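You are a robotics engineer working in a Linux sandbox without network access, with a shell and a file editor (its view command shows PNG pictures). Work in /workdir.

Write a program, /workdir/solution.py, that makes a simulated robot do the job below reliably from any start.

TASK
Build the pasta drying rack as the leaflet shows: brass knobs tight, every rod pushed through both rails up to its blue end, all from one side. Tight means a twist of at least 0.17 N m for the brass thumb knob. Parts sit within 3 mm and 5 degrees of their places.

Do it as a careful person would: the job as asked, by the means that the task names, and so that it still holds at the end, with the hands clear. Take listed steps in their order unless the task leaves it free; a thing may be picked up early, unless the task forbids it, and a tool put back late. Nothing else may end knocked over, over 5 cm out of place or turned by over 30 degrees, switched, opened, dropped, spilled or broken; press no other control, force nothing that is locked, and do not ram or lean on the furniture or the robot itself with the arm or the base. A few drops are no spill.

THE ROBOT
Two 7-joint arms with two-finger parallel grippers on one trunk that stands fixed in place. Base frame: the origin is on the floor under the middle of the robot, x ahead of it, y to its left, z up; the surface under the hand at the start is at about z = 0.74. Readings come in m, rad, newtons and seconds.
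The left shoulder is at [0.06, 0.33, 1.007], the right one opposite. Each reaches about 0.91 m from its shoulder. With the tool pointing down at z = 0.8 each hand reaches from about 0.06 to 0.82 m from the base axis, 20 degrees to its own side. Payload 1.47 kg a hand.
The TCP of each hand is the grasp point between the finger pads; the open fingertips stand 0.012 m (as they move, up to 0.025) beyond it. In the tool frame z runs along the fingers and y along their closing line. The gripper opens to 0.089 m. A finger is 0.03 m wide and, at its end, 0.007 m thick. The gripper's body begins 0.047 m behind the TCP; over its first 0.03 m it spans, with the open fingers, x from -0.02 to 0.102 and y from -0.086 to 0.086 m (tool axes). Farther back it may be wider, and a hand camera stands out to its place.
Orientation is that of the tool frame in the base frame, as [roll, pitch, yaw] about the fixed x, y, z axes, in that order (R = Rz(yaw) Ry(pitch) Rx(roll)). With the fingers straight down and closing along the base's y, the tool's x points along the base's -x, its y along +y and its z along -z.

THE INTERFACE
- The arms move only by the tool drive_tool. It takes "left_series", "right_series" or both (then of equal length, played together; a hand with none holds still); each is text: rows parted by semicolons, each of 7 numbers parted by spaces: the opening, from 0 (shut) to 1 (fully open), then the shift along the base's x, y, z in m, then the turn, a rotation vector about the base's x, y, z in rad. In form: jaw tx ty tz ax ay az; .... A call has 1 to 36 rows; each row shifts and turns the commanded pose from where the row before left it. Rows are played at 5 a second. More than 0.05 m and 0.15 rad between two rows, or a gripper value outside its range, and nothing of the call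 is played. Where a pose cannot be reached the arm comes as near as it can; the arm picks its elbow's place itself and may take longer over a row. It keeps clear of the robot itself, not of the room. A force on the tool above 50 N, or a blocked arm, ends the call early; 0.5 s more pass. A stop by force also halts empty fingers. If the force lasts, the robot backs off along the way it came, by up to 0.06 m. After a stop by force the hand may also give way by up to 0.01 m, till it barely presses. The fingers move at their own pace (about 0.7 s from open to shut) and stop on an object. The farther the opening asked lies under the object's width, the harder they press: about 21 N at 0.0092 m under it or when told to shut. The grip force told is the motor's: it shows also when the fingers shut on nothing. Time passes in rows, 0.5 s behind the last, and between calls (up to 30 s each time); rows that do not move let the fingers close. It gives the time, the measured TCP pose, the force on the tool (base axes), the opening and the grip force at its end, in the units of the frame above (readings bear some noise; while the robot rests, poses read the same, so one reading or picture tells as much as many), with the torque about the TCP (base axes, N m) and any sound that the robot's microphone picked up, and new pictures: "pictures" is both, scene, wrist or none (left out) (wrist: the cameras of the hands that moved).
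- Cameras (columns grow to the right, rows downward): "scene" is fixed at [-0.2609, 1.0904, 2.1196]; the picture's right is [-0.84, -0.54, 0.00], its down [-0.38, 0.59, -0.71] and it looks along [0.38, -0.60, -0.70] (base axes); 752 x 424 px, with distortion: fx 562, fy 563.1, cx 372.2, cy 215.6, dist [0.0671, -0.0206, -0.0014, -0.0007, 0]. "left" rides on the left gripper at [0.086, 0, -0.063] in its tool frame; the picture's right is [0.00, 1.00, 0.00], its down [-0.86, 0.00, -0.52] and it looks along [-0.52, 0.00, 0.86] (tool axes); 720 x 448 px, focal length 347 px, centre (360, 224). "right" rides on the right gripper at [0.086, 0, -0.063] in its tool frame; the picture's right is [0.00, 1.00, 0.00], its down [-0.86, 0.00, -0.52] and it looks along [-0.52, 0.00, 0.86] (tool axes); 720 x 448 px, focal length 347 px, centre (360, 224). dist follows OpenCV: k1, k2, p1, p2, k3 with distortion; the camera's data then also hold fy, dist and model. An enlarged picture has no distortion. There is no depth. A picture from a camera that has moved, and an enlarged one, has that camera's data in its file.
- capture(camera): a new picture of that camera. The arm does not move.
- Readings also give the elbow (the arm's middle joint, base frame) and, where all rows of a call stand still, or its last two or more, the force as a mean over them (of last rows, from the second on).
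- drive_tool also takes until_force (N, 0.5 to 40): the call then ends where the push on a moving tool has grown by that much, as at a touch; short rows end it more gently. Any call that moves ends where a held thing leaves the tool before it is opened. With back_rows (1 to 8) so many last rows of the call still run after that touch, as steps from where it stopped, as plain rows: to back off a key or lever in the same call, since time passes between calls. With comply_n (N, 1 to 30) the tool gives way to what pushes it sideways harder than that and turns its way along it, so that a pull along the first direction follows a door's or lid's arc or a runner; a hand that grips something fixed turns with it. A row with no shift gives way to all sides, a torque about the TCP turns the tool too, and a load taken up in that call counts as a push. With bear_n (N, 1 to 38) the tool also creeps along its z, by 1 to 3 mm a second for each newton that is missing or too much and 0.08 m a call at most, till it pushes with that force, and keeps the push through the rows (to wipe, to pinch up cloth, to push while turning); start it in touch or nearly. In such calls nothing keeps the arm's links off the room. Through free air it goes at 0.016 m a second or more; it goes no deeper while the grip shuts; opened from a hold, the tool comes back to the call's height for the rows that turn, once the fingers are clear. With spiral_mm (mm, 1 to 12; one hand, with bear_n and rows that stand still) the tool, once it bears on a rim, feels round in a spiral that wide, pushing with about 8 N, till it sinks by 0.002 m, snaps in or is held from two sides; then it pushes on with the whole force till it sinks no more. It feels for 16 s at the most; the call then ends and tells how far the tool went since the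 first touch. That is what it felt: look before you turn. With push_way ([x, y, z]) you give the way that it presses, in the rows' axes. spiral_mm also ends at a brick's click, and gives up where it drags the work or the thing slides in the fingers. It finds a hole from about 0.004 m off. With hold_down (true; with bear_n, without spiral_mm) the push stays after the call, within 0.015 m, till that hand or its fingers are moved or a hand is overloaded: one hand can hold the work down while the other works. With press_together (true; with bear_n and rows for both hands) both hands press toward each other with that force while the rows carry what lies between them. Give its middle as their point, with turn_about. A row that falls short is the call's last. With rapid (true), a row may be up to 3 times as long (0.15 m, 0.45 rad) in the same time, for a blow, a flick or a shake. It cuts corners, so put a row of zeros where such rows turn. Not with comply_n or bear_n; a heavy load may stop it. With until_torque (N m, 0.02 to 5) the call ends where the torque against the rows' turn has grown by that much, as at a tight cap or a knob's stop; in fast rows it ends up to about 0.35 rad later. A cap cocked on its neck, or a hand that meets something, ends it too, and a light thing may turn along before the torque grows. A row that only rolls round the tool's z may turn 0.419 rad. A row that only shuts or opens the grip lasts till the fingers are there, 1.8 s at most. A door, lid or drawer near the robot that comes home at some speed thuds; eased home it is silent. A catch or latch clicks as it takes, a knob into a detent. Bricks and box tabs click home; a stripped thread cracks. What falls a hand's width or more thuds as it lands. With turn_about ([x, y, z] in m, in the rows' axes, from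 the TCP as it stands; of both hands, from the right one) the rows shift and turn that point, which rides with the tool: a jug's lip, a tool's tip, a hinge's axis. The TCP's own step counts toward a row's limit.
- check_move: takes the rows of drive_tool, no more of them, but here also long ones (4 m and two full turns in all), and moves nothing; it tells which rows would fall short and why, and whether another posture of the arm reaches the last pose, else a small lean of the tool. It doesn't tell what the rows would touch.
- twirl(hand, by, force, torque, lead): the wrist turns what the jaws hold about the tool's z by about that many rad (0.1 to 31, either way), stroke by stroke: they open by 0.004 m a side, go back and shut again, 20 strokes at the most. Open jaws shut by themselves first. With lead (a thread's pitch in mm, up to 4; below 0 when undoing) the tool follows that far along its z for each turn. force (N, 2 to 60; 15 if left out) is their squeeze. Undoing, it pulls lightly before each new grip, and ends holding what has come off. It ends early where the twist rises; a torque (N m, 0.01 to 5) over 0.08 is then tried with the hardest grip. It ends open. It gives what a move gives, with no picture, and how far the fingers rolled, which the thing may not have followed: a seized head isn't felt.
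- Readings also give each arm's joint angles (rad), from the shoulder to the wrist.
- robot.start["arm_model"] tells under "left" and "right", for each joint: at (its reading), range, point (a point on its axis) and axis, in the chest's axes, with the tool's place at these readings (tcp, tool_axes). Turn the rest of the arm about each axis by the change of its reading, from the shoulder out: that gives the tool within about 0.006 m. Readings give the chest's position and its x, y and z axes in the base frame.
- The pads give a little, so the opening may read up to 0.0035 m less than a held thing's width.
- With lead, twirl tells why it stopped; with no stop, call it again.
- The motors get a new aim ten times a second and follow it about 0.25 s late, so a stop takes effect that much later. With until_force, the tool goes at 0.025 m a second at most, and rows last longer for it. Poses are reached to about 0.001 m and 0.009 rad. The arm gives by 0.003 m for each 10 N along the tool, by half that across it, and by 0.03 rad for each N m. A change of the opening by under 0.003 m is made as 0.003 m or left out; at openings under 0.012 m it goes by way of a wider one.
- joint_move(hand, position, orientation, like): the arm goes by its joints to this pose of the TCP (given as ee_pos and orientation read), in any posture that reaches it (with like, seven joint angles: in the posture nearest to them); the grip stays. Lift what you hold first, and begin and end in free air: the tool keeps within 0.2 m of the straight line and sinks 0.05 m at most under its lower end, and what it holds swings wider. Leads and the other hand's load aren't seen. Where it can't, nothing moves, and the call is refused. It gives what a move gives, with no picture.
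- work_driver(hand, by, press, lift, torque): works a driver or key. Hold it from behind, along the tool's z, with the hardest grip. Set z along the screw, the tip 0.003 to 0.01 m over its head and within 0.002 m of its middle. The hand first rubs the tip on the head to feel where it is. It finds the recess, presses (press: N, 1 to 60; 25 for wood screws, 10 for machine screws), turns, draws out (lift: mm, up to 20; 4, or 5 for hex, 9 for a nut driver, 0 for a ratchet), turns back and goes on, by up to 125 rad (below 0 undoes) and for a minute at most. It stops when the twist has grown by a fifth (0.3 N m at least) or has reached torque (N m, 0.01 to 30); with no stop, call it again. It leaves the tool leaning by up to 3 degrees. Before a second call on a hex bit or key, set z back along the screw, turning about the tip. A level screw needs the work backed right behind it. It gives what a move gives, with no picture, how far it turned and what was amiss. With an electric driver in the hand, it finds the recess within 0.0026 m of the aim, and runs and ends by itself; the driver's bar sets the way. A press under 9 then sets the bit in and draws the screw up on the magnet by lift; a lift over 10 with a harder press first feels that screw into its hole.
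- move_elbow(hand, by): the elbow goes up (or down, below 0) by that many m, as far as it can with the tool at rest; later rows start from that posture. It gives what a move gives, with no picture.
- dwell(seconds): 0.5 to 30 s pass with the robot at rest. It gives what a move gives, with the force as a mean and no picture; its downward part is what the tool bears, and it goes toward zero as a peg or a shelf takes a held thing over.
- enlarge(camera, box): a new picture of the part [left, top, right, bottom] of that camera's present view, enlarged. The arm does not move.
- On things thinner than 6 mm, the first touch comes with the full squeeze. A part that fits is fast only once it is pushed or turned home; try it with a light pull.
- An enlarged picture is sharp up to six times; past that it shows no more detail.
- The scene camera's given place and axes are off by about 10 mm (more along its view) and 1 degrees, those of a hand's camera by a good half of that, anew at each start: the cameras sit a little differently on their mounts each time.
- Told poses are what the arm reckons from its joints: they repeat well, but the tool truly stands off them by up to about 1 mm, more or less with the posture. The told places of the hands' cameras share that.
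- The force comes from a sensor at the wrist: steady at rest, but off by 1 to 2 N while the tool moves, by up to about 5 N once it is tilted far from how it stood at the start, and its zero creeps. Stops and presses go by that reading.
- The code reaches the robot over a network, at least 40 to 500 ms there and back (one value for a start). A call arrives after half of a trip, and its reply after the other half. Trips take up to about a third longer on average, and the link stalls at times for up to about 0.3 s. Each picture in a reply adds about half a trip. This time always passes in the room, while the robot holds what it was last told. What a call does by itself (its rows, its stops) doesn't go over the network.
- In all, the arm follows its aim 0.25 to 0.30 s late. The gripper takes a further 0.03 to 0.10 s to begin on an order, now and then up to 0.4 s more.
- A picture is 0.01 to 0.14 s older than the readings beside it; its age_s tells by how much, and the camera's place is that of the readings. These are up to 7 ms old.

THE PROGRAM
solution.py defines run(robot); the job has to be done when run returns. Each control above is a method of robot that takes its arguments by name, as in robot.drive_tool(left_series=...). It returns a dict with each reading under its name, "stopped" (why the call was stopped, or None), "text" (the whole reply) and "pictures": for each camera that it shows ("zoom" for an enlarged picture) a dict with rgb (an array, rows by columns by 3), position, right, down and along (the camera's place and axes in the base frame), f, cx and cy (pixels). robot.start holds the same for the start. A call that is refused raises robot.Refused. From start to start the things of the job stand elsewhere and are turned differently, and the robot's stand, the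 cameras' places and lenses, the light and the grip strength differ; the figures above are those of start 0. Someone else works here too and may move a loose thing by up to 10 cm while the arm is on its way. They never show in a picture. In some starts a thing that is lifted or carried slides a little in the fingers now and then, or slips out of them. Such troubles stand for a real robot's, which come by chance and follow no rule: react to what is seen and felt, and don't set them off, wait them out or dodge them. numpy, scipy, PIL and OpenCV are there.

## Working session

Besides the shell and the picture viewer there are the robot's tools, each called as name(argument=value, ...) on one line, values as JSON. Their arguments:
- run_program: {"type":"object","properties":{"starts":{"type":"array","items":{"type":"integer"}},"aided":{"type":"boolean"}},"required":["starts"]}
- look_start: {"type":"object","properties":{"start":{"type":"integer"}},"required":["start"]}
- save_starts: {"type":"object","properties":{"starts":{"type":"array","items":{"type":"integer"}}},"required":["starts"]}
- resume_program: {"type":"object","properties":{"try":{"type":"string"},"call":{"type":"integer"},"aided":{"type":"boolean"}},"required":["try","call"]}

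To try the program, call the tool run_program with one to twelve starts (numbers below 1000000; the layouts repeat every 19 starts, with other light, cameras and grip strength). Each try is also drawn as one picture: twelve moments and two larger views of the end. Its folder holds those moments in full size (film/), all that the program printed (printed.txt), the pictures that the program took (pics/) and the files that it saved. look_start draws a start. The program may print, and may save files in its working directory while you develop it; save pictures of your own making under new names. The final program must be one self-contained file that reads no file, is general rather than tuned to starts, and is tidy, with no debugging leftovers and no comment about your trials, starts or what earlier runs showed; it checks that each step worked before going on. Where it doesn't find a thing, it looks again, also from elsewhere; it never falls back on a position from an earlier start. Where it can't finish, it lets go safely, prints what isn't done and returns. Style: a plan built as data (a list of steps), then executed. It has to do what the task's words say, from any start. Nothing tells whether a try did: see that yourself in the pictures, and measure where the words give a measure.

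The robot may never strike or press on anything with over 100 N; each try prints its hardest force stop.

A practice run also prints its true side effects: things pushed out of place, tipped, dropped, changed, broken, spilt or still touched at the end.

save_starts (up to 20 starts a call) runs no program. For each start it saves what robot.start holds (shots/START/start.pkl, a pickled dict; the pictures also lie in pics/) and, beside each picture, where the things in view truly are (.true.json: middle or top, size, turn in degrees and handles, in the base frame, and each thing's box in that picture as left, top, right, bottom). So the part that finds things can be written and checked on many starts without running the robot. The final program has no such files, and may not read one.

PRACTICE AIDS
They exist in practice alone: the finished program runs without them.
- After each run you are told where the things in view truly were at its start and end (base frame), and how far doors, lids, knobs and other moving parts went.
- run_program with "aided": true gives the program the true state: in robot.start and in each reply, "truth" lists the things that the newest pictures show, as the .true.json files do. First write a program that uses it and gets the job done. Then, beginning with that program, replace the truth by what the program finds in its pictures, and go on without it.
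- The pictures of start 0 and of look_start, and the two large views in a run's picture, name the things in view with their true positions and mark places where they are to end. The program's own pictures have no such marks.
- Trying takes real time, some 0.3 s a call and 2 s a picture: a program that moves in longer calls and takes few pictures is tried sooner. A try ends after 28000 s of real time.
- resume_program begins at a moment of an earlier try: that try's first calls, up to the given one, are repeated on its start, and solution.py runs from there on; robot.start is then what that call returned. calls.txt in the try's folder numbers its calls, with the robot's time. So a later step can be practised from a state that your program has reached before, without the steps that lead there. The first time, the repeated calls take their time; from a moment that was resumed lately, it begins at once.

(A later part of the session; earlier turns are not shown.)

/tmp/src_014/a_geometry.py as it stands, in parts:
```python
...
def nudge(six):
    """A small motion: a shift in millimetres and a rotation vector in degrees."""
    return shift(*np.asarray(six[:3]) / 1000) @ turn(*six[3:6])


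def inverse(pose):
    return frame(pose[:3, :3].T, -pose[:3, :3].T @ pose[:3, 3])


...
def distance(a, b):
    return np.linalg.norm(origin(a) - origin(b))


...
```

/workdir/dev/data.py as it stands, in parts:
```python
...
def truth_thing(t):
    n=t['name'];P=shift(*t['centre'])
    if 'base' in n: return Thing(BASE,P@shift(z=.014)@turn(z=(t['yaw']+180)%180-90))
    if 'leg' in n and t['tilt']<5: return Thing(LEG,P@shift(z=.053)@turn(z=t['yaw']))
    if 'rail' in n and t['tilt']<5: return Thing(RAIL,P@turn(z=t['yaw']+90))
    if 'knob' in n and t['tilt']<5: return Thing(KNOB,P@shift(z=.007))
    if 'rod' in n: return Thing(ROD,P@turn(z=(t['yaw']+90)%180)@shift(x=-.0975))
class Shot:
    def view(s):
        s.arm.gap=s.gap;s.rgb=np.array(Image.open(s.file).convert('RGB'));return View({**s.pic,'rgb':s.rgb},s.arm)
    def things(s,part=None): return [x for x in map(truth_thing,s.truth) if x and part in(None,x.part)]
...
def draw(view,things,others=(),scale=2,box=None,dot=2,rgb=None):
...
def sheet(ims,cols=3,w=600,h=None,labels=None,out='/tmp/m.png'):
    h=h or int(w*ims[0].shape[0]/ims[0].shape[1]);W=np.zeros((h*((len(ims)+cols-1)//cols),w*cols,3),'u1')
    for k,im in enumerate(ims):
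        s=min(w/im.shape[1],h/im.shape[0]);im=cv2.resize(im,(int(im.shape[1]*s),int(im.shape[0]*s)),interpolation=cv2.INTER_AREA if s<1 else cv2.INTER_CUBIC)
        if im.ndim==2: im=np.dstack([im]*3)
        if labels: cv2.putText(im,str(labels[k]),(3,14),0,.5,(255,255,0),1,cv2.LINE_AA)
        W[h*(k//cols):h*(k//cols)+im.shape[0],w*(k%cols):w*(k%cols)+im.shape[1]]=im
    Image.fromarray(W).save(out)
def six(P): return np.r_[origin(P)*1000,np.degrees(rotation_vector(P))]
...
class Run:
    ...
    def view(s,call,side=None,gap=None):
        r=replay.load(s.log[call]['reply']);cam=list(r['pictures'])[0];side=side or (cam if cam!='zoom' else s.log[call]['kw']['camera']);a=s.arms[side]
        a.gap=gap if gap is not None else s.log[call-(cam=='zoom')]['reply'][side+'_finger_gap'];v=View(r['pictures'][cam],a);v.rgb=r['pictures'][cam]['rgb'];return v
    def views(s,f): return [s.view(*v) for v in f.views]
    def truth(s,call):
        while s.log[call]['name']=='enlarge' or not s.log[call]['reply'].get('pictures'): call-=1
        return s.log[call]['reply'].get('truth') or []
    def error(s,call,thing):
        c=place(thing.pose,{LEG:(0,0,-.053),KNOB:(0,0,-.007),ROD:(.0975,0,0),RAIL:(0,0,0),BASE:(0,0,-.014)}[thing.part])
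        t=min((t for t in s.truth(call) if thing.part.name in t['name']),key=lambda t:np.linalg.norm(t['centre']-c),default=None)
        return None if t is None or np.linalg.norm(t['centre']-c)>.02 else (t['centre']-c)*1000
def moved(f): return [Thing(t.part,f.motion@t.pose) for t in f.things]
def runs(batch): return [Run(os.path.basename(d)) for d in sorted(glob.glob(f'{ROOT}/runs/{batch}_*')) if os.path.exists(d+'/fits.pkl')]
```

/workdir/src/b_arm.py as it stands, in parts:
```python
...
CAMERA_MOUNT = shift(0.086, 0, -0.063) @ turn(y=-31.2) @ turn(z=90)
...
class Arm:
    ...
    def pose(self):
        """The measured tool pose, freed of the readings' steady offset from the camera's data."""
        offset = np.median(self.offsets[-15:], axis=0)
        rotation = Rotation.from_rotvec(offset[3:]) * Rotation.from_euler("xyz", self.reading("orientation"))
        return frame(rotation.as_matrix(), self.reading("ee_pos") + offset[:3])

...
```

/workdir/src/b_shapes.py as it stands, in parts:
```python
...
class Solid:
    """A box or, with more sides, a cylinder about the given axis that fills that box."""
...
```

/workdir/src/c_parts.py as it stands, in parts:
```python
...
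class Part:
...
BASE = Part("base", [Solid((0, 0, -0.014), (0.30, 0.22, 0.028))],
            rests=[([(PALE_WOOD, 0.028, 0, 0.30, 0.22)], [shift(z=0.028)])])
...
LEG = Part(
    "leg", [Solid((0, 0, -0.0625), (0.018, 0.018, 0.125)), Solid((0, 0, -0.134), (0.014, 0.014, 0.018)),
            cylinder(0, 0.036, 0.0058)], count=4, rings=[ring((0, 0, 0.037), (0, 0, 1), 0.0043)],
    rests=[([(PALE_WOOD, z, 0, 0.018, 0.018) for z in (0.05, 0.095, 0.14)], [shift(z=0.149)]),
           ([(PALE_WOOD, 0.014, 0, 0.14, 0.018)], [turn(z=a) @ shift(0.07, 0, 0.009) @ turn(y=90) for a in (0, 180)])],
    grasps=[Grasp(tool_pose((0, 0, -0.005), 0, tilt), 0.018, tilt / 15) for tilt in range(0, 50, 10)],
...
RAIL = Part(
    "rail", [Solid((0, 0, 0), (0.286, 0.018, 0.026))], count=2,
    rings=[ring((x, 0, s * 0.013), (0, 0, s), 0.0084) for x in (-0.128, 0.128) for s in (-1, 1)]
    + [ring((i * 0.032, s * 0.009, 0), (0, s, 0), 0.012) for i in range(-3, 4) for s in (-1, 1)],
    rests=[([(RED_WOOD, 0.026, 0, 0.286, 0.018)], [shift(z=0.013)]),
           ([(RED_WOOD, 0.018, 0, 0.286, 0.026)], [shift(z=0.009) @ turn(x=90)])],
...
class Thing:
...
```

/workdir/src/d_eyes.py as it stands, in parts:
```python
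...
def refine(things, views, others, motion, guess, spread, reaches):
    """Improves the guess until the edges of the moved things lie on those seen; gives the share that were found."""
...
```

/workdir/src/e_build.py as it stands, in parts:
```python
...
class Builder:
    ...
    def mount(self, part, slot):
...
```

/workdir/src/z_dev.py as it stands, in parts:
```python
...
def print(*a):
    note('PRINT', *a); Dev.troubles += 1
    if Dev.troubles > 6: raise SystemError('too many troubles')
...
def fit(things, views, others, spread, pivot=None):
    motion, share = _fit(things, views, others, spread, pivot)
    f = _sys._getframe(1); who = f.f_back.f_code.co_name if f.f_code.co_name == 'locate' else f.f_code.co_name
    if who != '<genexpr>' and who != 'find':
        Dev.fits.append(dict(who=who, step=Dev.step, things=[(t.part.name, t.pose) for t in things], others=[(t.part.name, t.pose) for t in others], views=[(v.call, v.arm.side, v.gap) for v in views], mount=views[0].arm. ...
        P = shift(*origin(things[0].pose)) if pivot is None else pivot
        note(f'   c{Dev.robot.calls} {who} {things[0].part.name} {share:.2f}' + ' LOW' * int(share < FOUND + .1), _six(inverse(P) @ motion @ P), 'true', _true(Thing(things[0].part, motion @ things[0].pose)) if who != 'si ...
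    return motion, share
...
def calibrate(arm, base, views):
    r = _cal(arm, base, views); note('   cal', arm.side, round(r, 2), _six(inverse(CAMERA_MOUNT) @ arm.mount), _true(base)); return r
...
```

```bash
cd /workdir && grep -h "cal " runs/015*/out.txt | paste - - | cut -c1-220; cat > dev/t24.py <<'E'
from data import *
import re
# relative error of load and seat at each line-up, for legs and rails
for r in runs('015'):
    txt=open(r.d+'/out.txt').read().split('\n')
    rows=[];fs=r.fits
    for i,f in enumerate(fs):
        if f.who=='track_rack' and i and fs[i-1].who=='sight_load' and fs[i-1].part in(LEG,RAIL):
            g=fs[i-1];el=r.error(g.call,moved(g)[0]);b=moved(f)[0];eb=r.error(f.call,b)
            k=next(j for j,l in enumerate(txt) if l.startswith(f'   c{f.call} track_rack'))
            res=next((l.split()[3] for l in txt[k:k+4] if l.startswith('   push')),'?')
            if el is None or eb is None: continue
            rows.append(f"{g.part.name[0]}{'X' if res=='MISSED' else ''}({el[0]-eb[0]:.1f},{el[1]-eb[1]:.1f},{el[2]:.1f})")
    print(r.name[-2:],*rows[:12])
E
cd dev; python3 t24.py
```

```text
   cal left 0.97 [-4.   3.1  2.3  0.7  0.4 -0.4] [-1.5 -0.   0.7] tilt 0	   cal right 0.96 [ 5.2  4.6 -7.3  0.2  0.4 -0.4] [-0.2 -0.7 -0.3] tilt 0
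   cal left 0.96 [-1.4  3.6 -6.  -0.1 -0.  -0.6] [0.5 0.7 0.3] tilt 0	   cal right 0.95 [-1.   1.3  0.7 -0.1 -0.1 -0.4] [-0.7 -0.9 -0.5] tilt 0
   cal left 0.92 [ 1.6  5.3 -2.9  0.1 -0.9  0.8] [ 2.  -1.1  0.8] tilt 0	   cal right 0.97 [ 6.6  4.7 -3.8  0.3  0.1  0.1] [ 0.   1.5 -0.2] tilt 0
   cal left 0.97 [-0.4  0.2  0.1  0.1 -0.  -0.1] [ 1.7 -0.5  0.5] tilt 0	   cal right 0.87 [ 0.9 -0.2 -4.2  0.3  0.1 -1.2] [-2.2  0.1 -0.3] tilt 0
   cal left 0.95 [ 6.8  2.3  0.2  0.2 -0.3 -0. ] [-1.  -1.  -0.5] tilt 0	   cal right 0.97 [-0.6  0.4  6.8  0.1  0.2 -0.1] [ 0.9 -0.6 -0.3] tilt 0
   cal left 0.97 [ 5.1 -1.4 -4.6 -0.   0.6  0.4] [-0.8 -1.7  0.8] tilt 0	   cal right 0.97 [-0.3  2.5  6.3  0.1  0.1 -0.5] [ 0.4  1.1 -0.3] tilt 0
   cal left 0.97 [3.  5.5 1.1 0.  0.3 0.2] [-0.8  1.6  0.9] tilt 0	   cal right 0.96 [-1.1  4.3 -7.3 -0.2  0.2 -0.6] [-0.2 -0.7 -0.3] tilt 0
   cal left 0.97 [-6.  -1.2 -2.2  0.2 -0.3 -0.7] [-1.4 -1.7 -0.3] tilt 0	   cal right 0.95 [-0.   2.1  3.5  0.7  0.   0. ] [ 1.1 -1.   0.1] tilt 0
   cal left 0.97 [ -1.5   0.5 -12.3   0.2  -0.4   0.3] [2.3 2.2 0. ] tilt 0	   cal right 0.97 [-0.8 -3.4 -2.9  0.4 -0.4 -0.2] [ 0.3 -0.2  0.2] tilt 0
   cal left 0.97 [-0.8  0.1 -2.  -0.  -0.   0.5] [ 1.4 -1.4  0. ] tilt 0	   cal right 0.94 [-0.3  2.3  3.4 -0.   0.1 -0.5] [-0.5  0.7 -0.9] tilt 0
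   cal left 0.96 [ 1.2 -3.7 19.8 -0.2 -0.2  0.3] [-2.3 -0.1  0.8] tilt 0	   cal right 0.96 [-0.6 -5.3  4.3 -0.3 -0.  -0.4] [-0.2  0.1 -0.7] tilt 0
   cal left 0.94 [ 0.9  1.3 -8.8 -0.4 -0.4  0.3] [-0.3 -0.5  1.9] tilt 0	   cal right 0.97 [-0.8  2.1  0.2 -0.5  0.3  0.3] [0.3 1.1 1.1] tilt 0
40 l(-0.1,0.4,4.9) l(0.3,0.9,0.6) l(0.0,0.7,0.4) l(0.3,0.4,-0.0) r(1.2,-0.0,-0.0) r(0.6,0.7,-0.1)
41 l(-1.0,0.0,-0.7) l(0.4,-0.7,0.3) l(-1.0,1.0,0.1) l(1.6,1.4,0.1) r(-0.9,1.0,-0.0)
42 lX(-12.3,4.1,0.4) lX(-8.9,4.3,1.0) lX(1.0,3.8,0.8) lX(1.5,2.9,0.8) lX(0.7,4.1,1.0) l(1.6,3.1,4.4) l(-1.1,3.5,0.9) l(2.2,-3.0,-0.0) l(-1.6,-2.5,0.2) r(2.7,-0.4,0.2) r(-1.9,1.2,0.4)
43 l(0.9,-0.3,5.4) l(0.7,-0.4,0.6) l(0.7,1.2,-1.8)
44 l(0.5,2.5,0.3) lX(1.1,1.5,0.3) l(1.0,1.2,0.5) l(0.8,-0.7,-0.4) l(0.9,-1.5,-0.0) l(0.4,-1.6,0.2) r(0.9,2.0,0.1) r(-0.4,0.6,-0.1)
45 l(-1.2,0.8,-0.0) l(-0.4,0.8,0.7) lX(0.7,-1.6,-0.2) l(0.7,-1.0,-0.3) l(-1.6,-2.1,0.4) r(1.2,-1.9,0.7) r(-1.3,-0.1,0.1)
46 l(0.2,-0.6,3.5) l(-0.1,0.1,3.3) l(0.3,-0.1,0.3) l(0.2,-0.3,0.0) r(-1.5,-0.1,-0.0) r(-0.1,1.0,0.3)
47 l(-1.3,0.3,-0.1) l(1.5,-1.1,-0.3) l(-0.9,0.6,-0.0) l(0.4,-0.0,-0.2) r(-1.2,-0.2,0.0) r(0.7,0.4,0.1)
48 l(-0.3,1.0,-0.6) l(-1.6,1.4,-0.2) lX(0.4,-2.0,0.5) l(-0.1,-1.6,0.1) l(-1.2,-0.9,-1.1) r(1.1,-0.9,0.1) r(-0.0,0.2,0.3)
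49 l(1.0,0.8,4.2) l(0.3,0.9,0.1) l(0.1,-1.1,0.2) l(-0.2,0.3,0.4) r(1.2,-0.3,0.3) r(-0.5,0.3,0.7)
50 l(-0.2,0.3,-0.2) l(-0.2,-0.1,-0.0) l(0.4,-0.8,0.0) l(0.7,-0.0,0.2) r(0.6,-2.1,-0.1) r(-0.1,-0.4,-2.0)
51 l(-0.6,-0.3,3.1) l(1.0,-0.3,2.8) l(-0.7,-0.9,2.6) lX(-0.4,-0.5,0.1) l(-0.9,-1.2,0.4) rX(1.3,-2.9,0.1) rX(3.1,-3.7,0.7) rX(2.9,-3.4,-0.1) rX(2.3,-2.9,0.1) rX(2.6,-3.0,0.1) rX(3.3,-3.3,0.1) rX(3.3,-3.7,0.0)
```

```bash
cd /workdir && cat > dev/t25.py <<'E'
from data import *
ims=[];lab=[]
for n in ('42','44','48','51'):
    r=Run('015_start'+n);fs=r.fits
    L=[(fs[i-1],f) for i,f in enumerate(fs) if f.who=='track_rack' and i and fs[i-1].who=='sight_load']
    legs=[x for x in L if x[0].part is LEG];rails=[x for x in L if x[0].part is RAIL]
    for (g,f),z in ((legs[-1],0),(legs[-1],1),(rails[0],0),(rails[0],1)):
        v=r.views(g)[z];things=moved(g)+moved(f)+[t for t in f.others if t.part in(LEG,RAIL) and t.pose[2,3]>.85 and distance(t.pose,g.things[0].pose)>.02]
        ims.append(draw(v,things,scale=1,dot=1,rgb=v.rgb));lab.append(f'{n} {g.step}')
sheet(ims,4,480,330,lab)
E
cd dev; python3 t25.py
```

```text
(no output)
```

View /tmp/m.png

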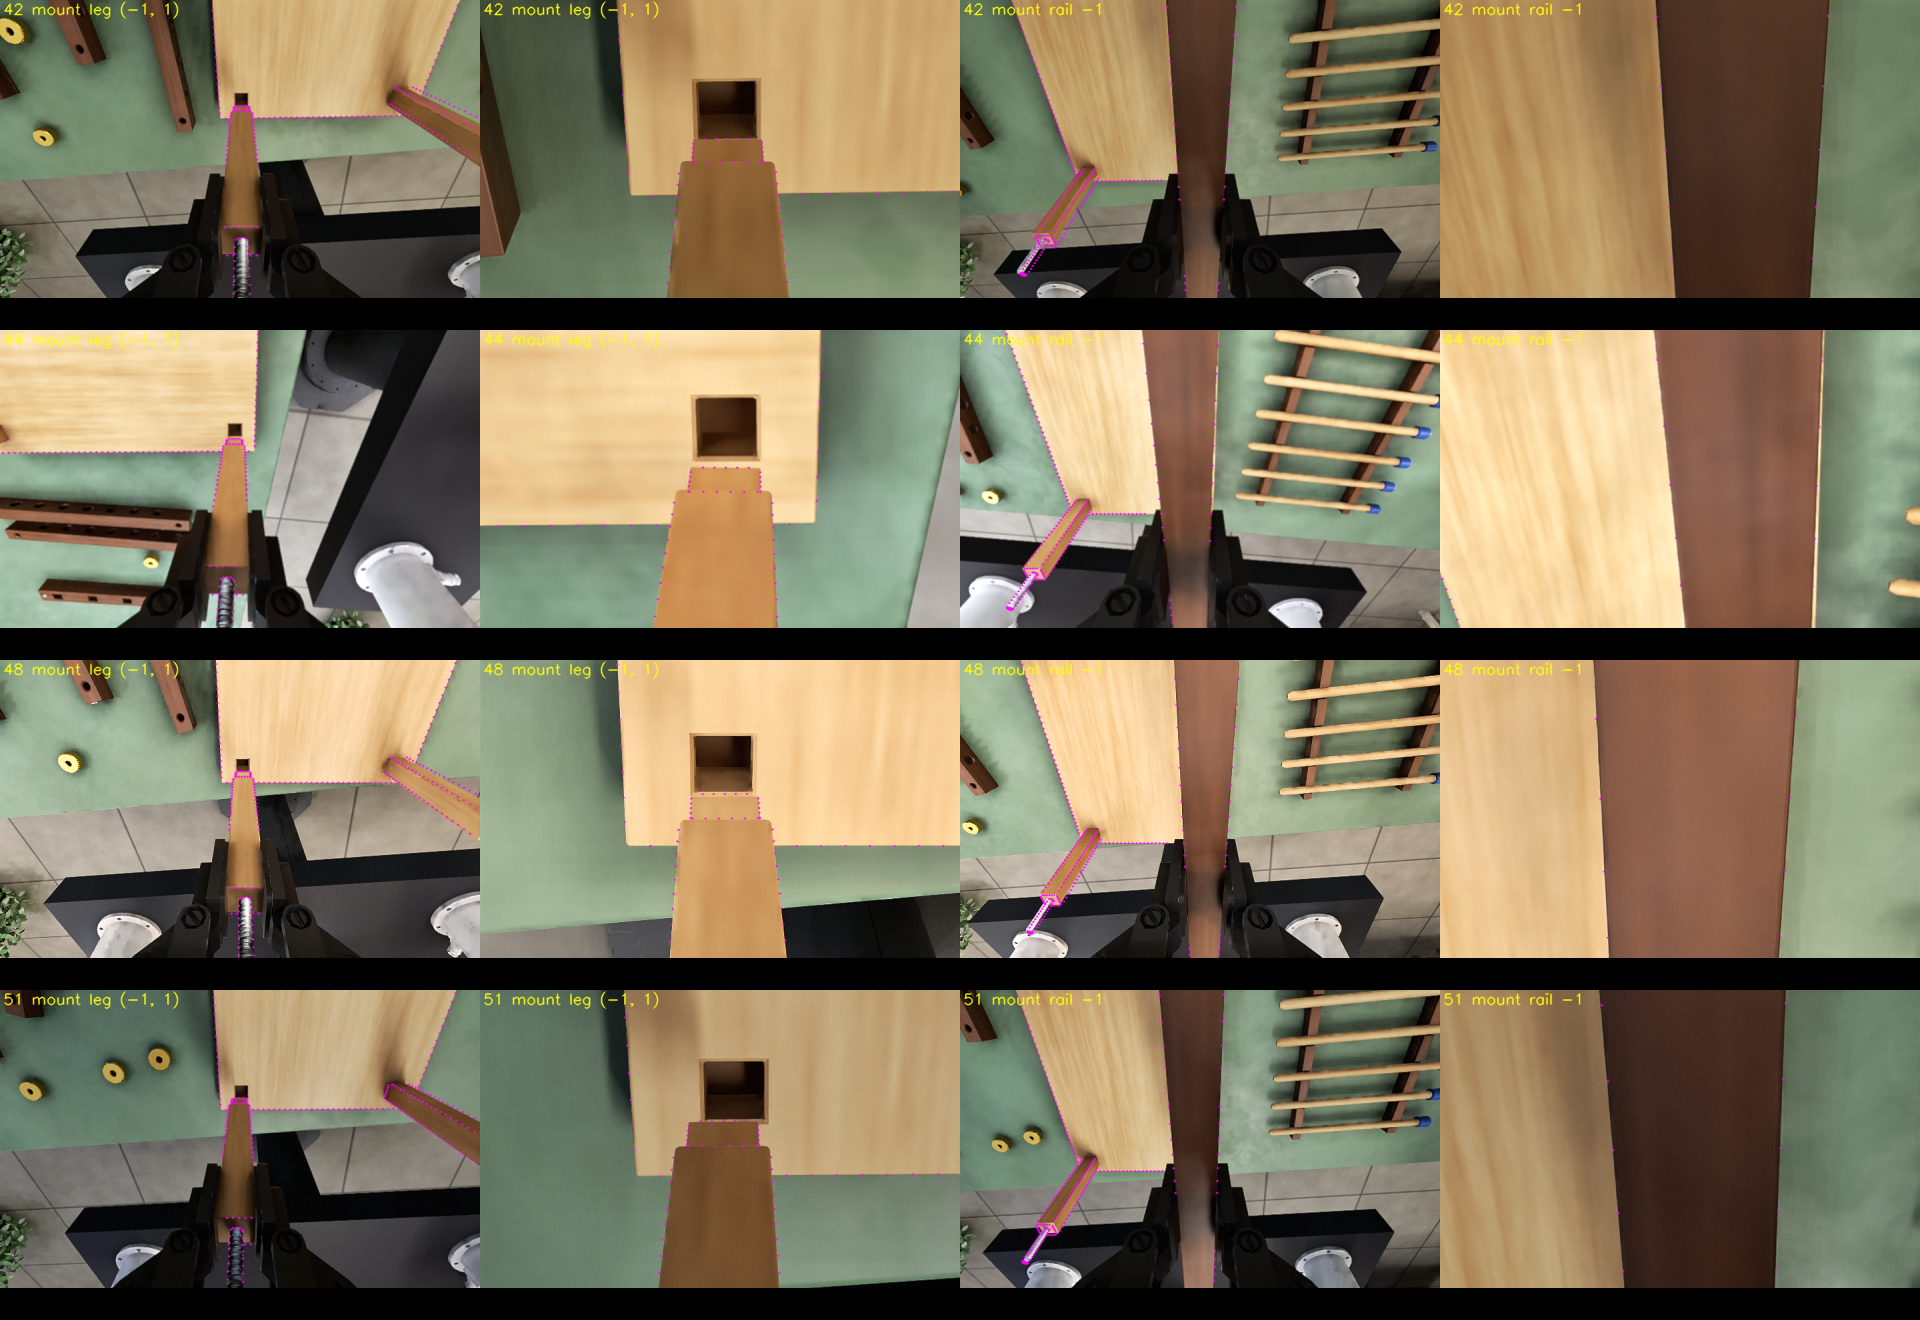

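```bash
cd /workdir && cat > dev/t26.py <<'E'
from data import *
import sys
# per-view camera corrections against the true base (yaw from a joint fit)
def cal_calls(r,side): return [i for i,l in enumerate(r.log) if l.get('tag')=='calibrate '+side and l['reply'].get('pictures')]
if __name__=='__main__':
  for n in sys.argv[1:]:
    r=Run('015_start'+n);side='left';arm=r.arms[side];calls=cal_calls(r,side);V=[r.view(c) for c in calls]
    T=next(truth_thing(t) for t in r.truth(calls[0]) if 'base' in t['name']);M=arm.mount.copy()
    base=Thing(BASE,T.pose);sh=calibrate(arm,base,V);print(n,'cal',round(sh,2),six(inverse(CAMERA_MOUNT)@arm.mount).round(2),'base-true',six(inverse(T.pose)@base.pose).round(1))
    M=arm.mount
    for v in V:
        def motion(g): arm.mount=M@nudge(g);return np.eye(4)
        s,g=refine([base],[v],[],motion,np.zeros(6),(5,5,5,1,1,1),(.004,.002,.0014,.001));arm.mount=M
        m,s2=fit([base],[v],[],(3,3,.01,.01,.01,1))
        print('    ',round(s,2),g.round(2),' base shift',six(inverse(base.pose)@m@base.pose)[[0,1,5]].round(2),round(s2,2))
E
cd dev; python3 t26.py 42 51 48 50 46
```

```text
42 cal 0.92 [ 1.57  5.3  -2.87  0.11 -0.87  0.78] base-true [-2.   0.9 -0.8  0.1  0.1 -1.5]
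     0.99 [-3.66 -0.89 -0.17 -0.1   0.46  0.05]  base shift [-0.23 -0.24  0.07] 0.95
     0.99 [-0.35 -1.3  -0.2  -0.15  0.09  0.03]  base shift [0.42 0.01 0.01] 0.99
     0.98 [ 0.73 -0.64 -0.13 -0.11 -0.1  -0.1 ]  base shift [-0.07 -0.07 -0.09] 0.98
     0.99 [-2.56 -1.45 -0.2  -0.26  0.44  0.13]  base shift [-0.03  0.06  0.08] 0.96
     0.95 [-0.73 -1.12 -0.01 -0.2   0.11  0.07]  base shift [-0.07  0.2   0.04] 0.94
51 cal 0.94 [ 0.92  1.29 -8.82 -0.39 -0.35  0.33] base-true [ 0.2  0.5 -1.9 -0.  -0.  -0.1]
     0.99 [ 1.51  0.51  0.19  0.07 -0.18 -0.04]  base shift [ 0.03  0.12 -0.04] 0.98
     0.99 [ 1.47  1.49  0.18  0.21 -0.21  0.  ]  base shift [-0.01 -0.11  0.06] 0.98
     0.98 [ 1.37  0.5  -0.24  0.1  -0.19 -0.03]  base shift [-0.02  0.17 -0.03] 0.96
     0.99 [ 1.2  -0.27 -0.18  0.01 -0.22 -0.12]  base shift [-0.26 -0.27 -0.12] 0.98
     0.96 [ 2.05  0.84 -0.02  0.1  -0.29 -0.02]  base shift [0.1  0.18 0.06] 0.94
48 cal 0.97 [ -1.48   0.44 -12.28   0.21  -0.45   0.28] base-true [-2.  -2.5 -0.  -0.   0.  -0.4]
     0.99 [-1.39  0.15 -0.03  0.02  0.19 -0.03]  base shift [-0.   -0.05 -0.03] 0.98
     0.99 [-0.51  0.1  -0.19  0.01  0.07  0.05]  base shift [ 0.07 -0.01  0.04] 0.99
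     0.98 [ 0.64 -0.18 -0.04 -0.03 -0.09 -0.02]  base shift [ 0.   -0.02 -0.01] 0.98
     0.98 [-0.06 -0.09 -0.01  0.    0.01  0.02]  base shift [-0.11  0.01  0.02] 0.98
     0.95 [-0.69 -0.57  0.19 -0.09  0.09  0.02]  base shift [-0.03  0.09  0.02] 0.94
50 cal 0.96 [ 1.24 -3.67 19.82 -0.16 -0.16  0.33] base-true [ 2.3  0.6 -0.8 -0.   0.  -0.4]
     0.99 [-0.24  0.    0.24  0.02  0.03 -0.02]  base shift [-0.12 -0.01 -0.03] 0.98
     0.99 [ 0.48  0.3  -0.14  0.05 -0.05 -0.  ]  base shift [ 0.13 -0.05  0.  ] 0.98
     0.94 [ 0.95  0.04 -0.06  0.04 -0.13 -0.06]  base shift [-0.04  0.12 -0.06] 0.94
     0.99 [ 0.34 -0.06 -0.14 -0.   -0.08 -0.01]  base shift [ 0.03 -0.09 -0.01] 0.99
     0.96 [ 0.97  0.62 -0.1   0.07 -0.14 -0.01]  base shift [-0.01  0.16  0.04] 0.96
46 cal 0.97 [2.99 5.45 1.15 0.03 0.3  0.22] base-true [ 1.  -1.5 -0.9 -0.   0.1 -0.2]
     0.99 [-0.11 -0.36  0.05 -0.05  0.02 -0.01]  base shift [ 0.02  0.01 -0.01] 0.98
     0.98 [ 0.23  0.26 -0.03  0.04 -0.05  0.  ]  base shift [-0.03  0.1   0.01] 0.98
     0.99 [ 0.88  0.18  0.44  0.02 -0.13 -0.04]  base shift [ 0.13 -0.1  -0.01] 0.98
     0.97 [-1.25 -0.6  -0.17 -0.11  0.22  0.03]  base shift [-0.04 -0.03  0.01] 0.97
     0.97 [-0.72 -0.43  0.24 -0.05  0.11  0.05]  base shift [-0.1  -0.04  0.02] 0.96
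```

```bash
cd /workdir && cat > dev/t27.py <<'E'
from data import *
from t26 import cal_calls
import sys
def cal(arm,base,views,reaches,spread):
    start=base.pose
    def motion(guess):
        arm.mount=CAMERA_MOUNT@nudge(guess[6:]);return start@nudge(guess)@inverse(start)
    g=np.zeros(12)
    for R in reaches:
        share,g=refine([base],views,[],motion,g,spread,R);motion(g);print('    ',round(share,3),g[:6].round(1),g[6:].round(2))
    base.pose=motion(g)@start
for n in sys.argv[1:]:
    r=Run('015_start'+n);side='left';arm=r.arms[side];calls=cal_calls(r,side);V=[r.view(c) for c in calls]
    T=next(truth_thing(t) for t in r.truth(calls[0]) if 'base' in t['name'])
    print(n)
    cal(arm,Thing(BASE,T.pose),V,[(0.04,0.03,0.02,0.014,0.008,0.004,0.002,0.0015),(.0015,)*4,(.0015,)*4,(.001,)*4],(20,20,.5,.1,.1,20,10,10,10,1,1,1))
    ims=[draw(v,[Thing(BASE,T.pose)],scale=1,dot=1,rgb=v.rgb) for v in V]
    # finger positions
sheet([cv2.resize(v.rgb,None,fx=1,fy=1) for v in V],3,640)
E
cd dev; python3 t27.py 51 48 50 46 42
```

```text
51
     0.937 [ 0.2  0.5 -1.9 -0.  -0.  -0.1] [ 0.92  1.29 -8.82 -0.39 -0.35  0.33]
     0.935 [ 0.2  0.5 -1.9 -0.  -0.  -0.1] [ 0.93  1.32 -8.81 -0.39 -0.35  0.33]
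     0.938 [ 0.2  0.5 -1.9 -0.  -0.  -0.1] [ 0.9   1.33 -8.81 -0.39 -0.35  0.34]
     0.939 [ 0.2  0.5 -1.9 -0.  -0.  -0. ] [ 1.05  1.31 -8.76 -0.39 -0.36  0.3 ]
48
     0.968 [-2.  -2.5 -0.  -0.   0.  -0.4] [ -1.48   0.44 -12.28   0.21  -0.45   0.28]
     0.969 [-2.  -2.5 -0.  -0.   0.  -0.4] [ -1.51   0.47 -12.29   0.22  -0.44   0.29]
     0.969 [-2.  -2.5 -0.   0.   0.  -0.4] [ -1.52   0.42 -12.27   0.21  -0.44   0.28]
     0.969 [-2.  -2.5 -0.  -0.   0.  -0.4] [ -1.48   0.44 -12.32   0.21  -0.45   0.27]
50
     0.959 [ 2.3  0.6 -0.8 -0.   0.  -0.4] [ 1.24 -3.67 19.82 -0.16 -0.16  0.33]
     0.958 [ 2.3  0.6 -0.8 -0.   0.  -0.4] [ 1.24 -3.7  19.82 -0.16 -0.16  0.32]
     0.959 [ 2.3  0.6 -0.8 -0.   0.  -0.4] [ 1.26 -3.71 19.85 -0.17 -0.17  0.33]
     0.958 [ 2.3  0.6 -0.8 -0.   0.  -0.4] [ 1.23 -3.69 19.84 -0.16 -0.16  0.31]
46
     0.969 [ 1.  -1.5 -0.9 -0.   0.1 -0.2] [2.99 5.45 1.15 0.03 0.3  0.22]
     0.969 [ 1.  -1.5 -0.9 -0.   0.  -0.2] [3.01 5.44 1.15 0.03 0.3  0.23]
     0.969 [ 1.  -1.5 -0.9 -0.   0.  -0.2] [3.04 5.43 1.16 0.03 0.29 0.22]
     0.969 [ 1.  -1.4 -1.  -0.   0.1 -0.2] [3.04 5.39 1.21 0.02 0.29 0.22]
42
     0.922 [-2.   0.9 -0.8  0.1  0.1 -1.5] [ 1.57  5.3  -2.87  0.11 -0.87  0.78]
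     0.921 [-2.   0.9 -0.8  0.1  0.1 -1.5] [ 1.57  5.3  -2.87  0.11 -0.87  0.79]
     0.921 [-2.   0.9 -0.8  0.1  0.1 -1.5] [ 1.57  5.28 -2.87  0.1  -0.87  0.79]
     0.917 [-2.   0.9 -1.   0.1  0.2 -1.5] [ 1.7   5.02 -2.79  0.06 -0.89  0.78]
```

View /tmp/m.png

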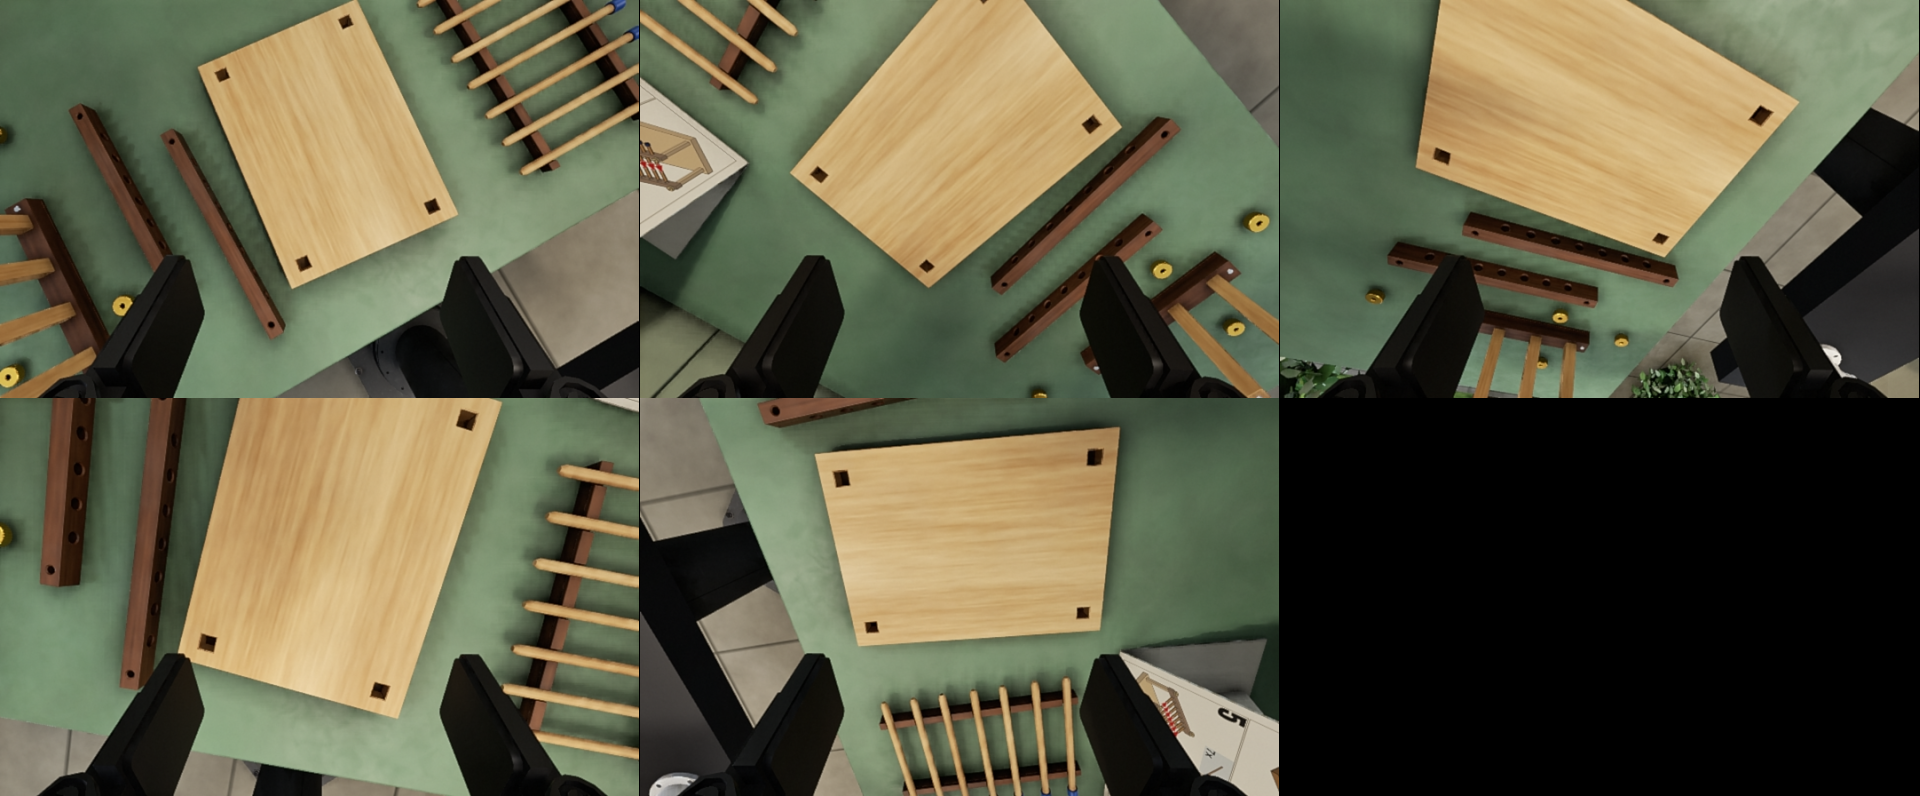

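```bash
cd /workdir && cat > dev/t28.py <<'E'
from data import *
from t26 import cal_calls
ims=[]
for n in ('46','42','48'):
    r=Run('015_start'+n);v=r.view(cal_calls(r,'left')[0]);f=v.fingers;v.fingers=Thing(Part('n',[Solid((0,0,-1),(.001,)*3)]),v.tool)
    g=(255*(v.rgb/255.)**.5).astype('u1')
    im=draw(v,[f],scale=4,dot=2,rgb=g);ims+=[im[1050:1792,300:1100],im[1050:1792,1800:2600]]
sheet(ims,4,480)
E
cd dev; python3 t28.py
```

```text
(no output)
```

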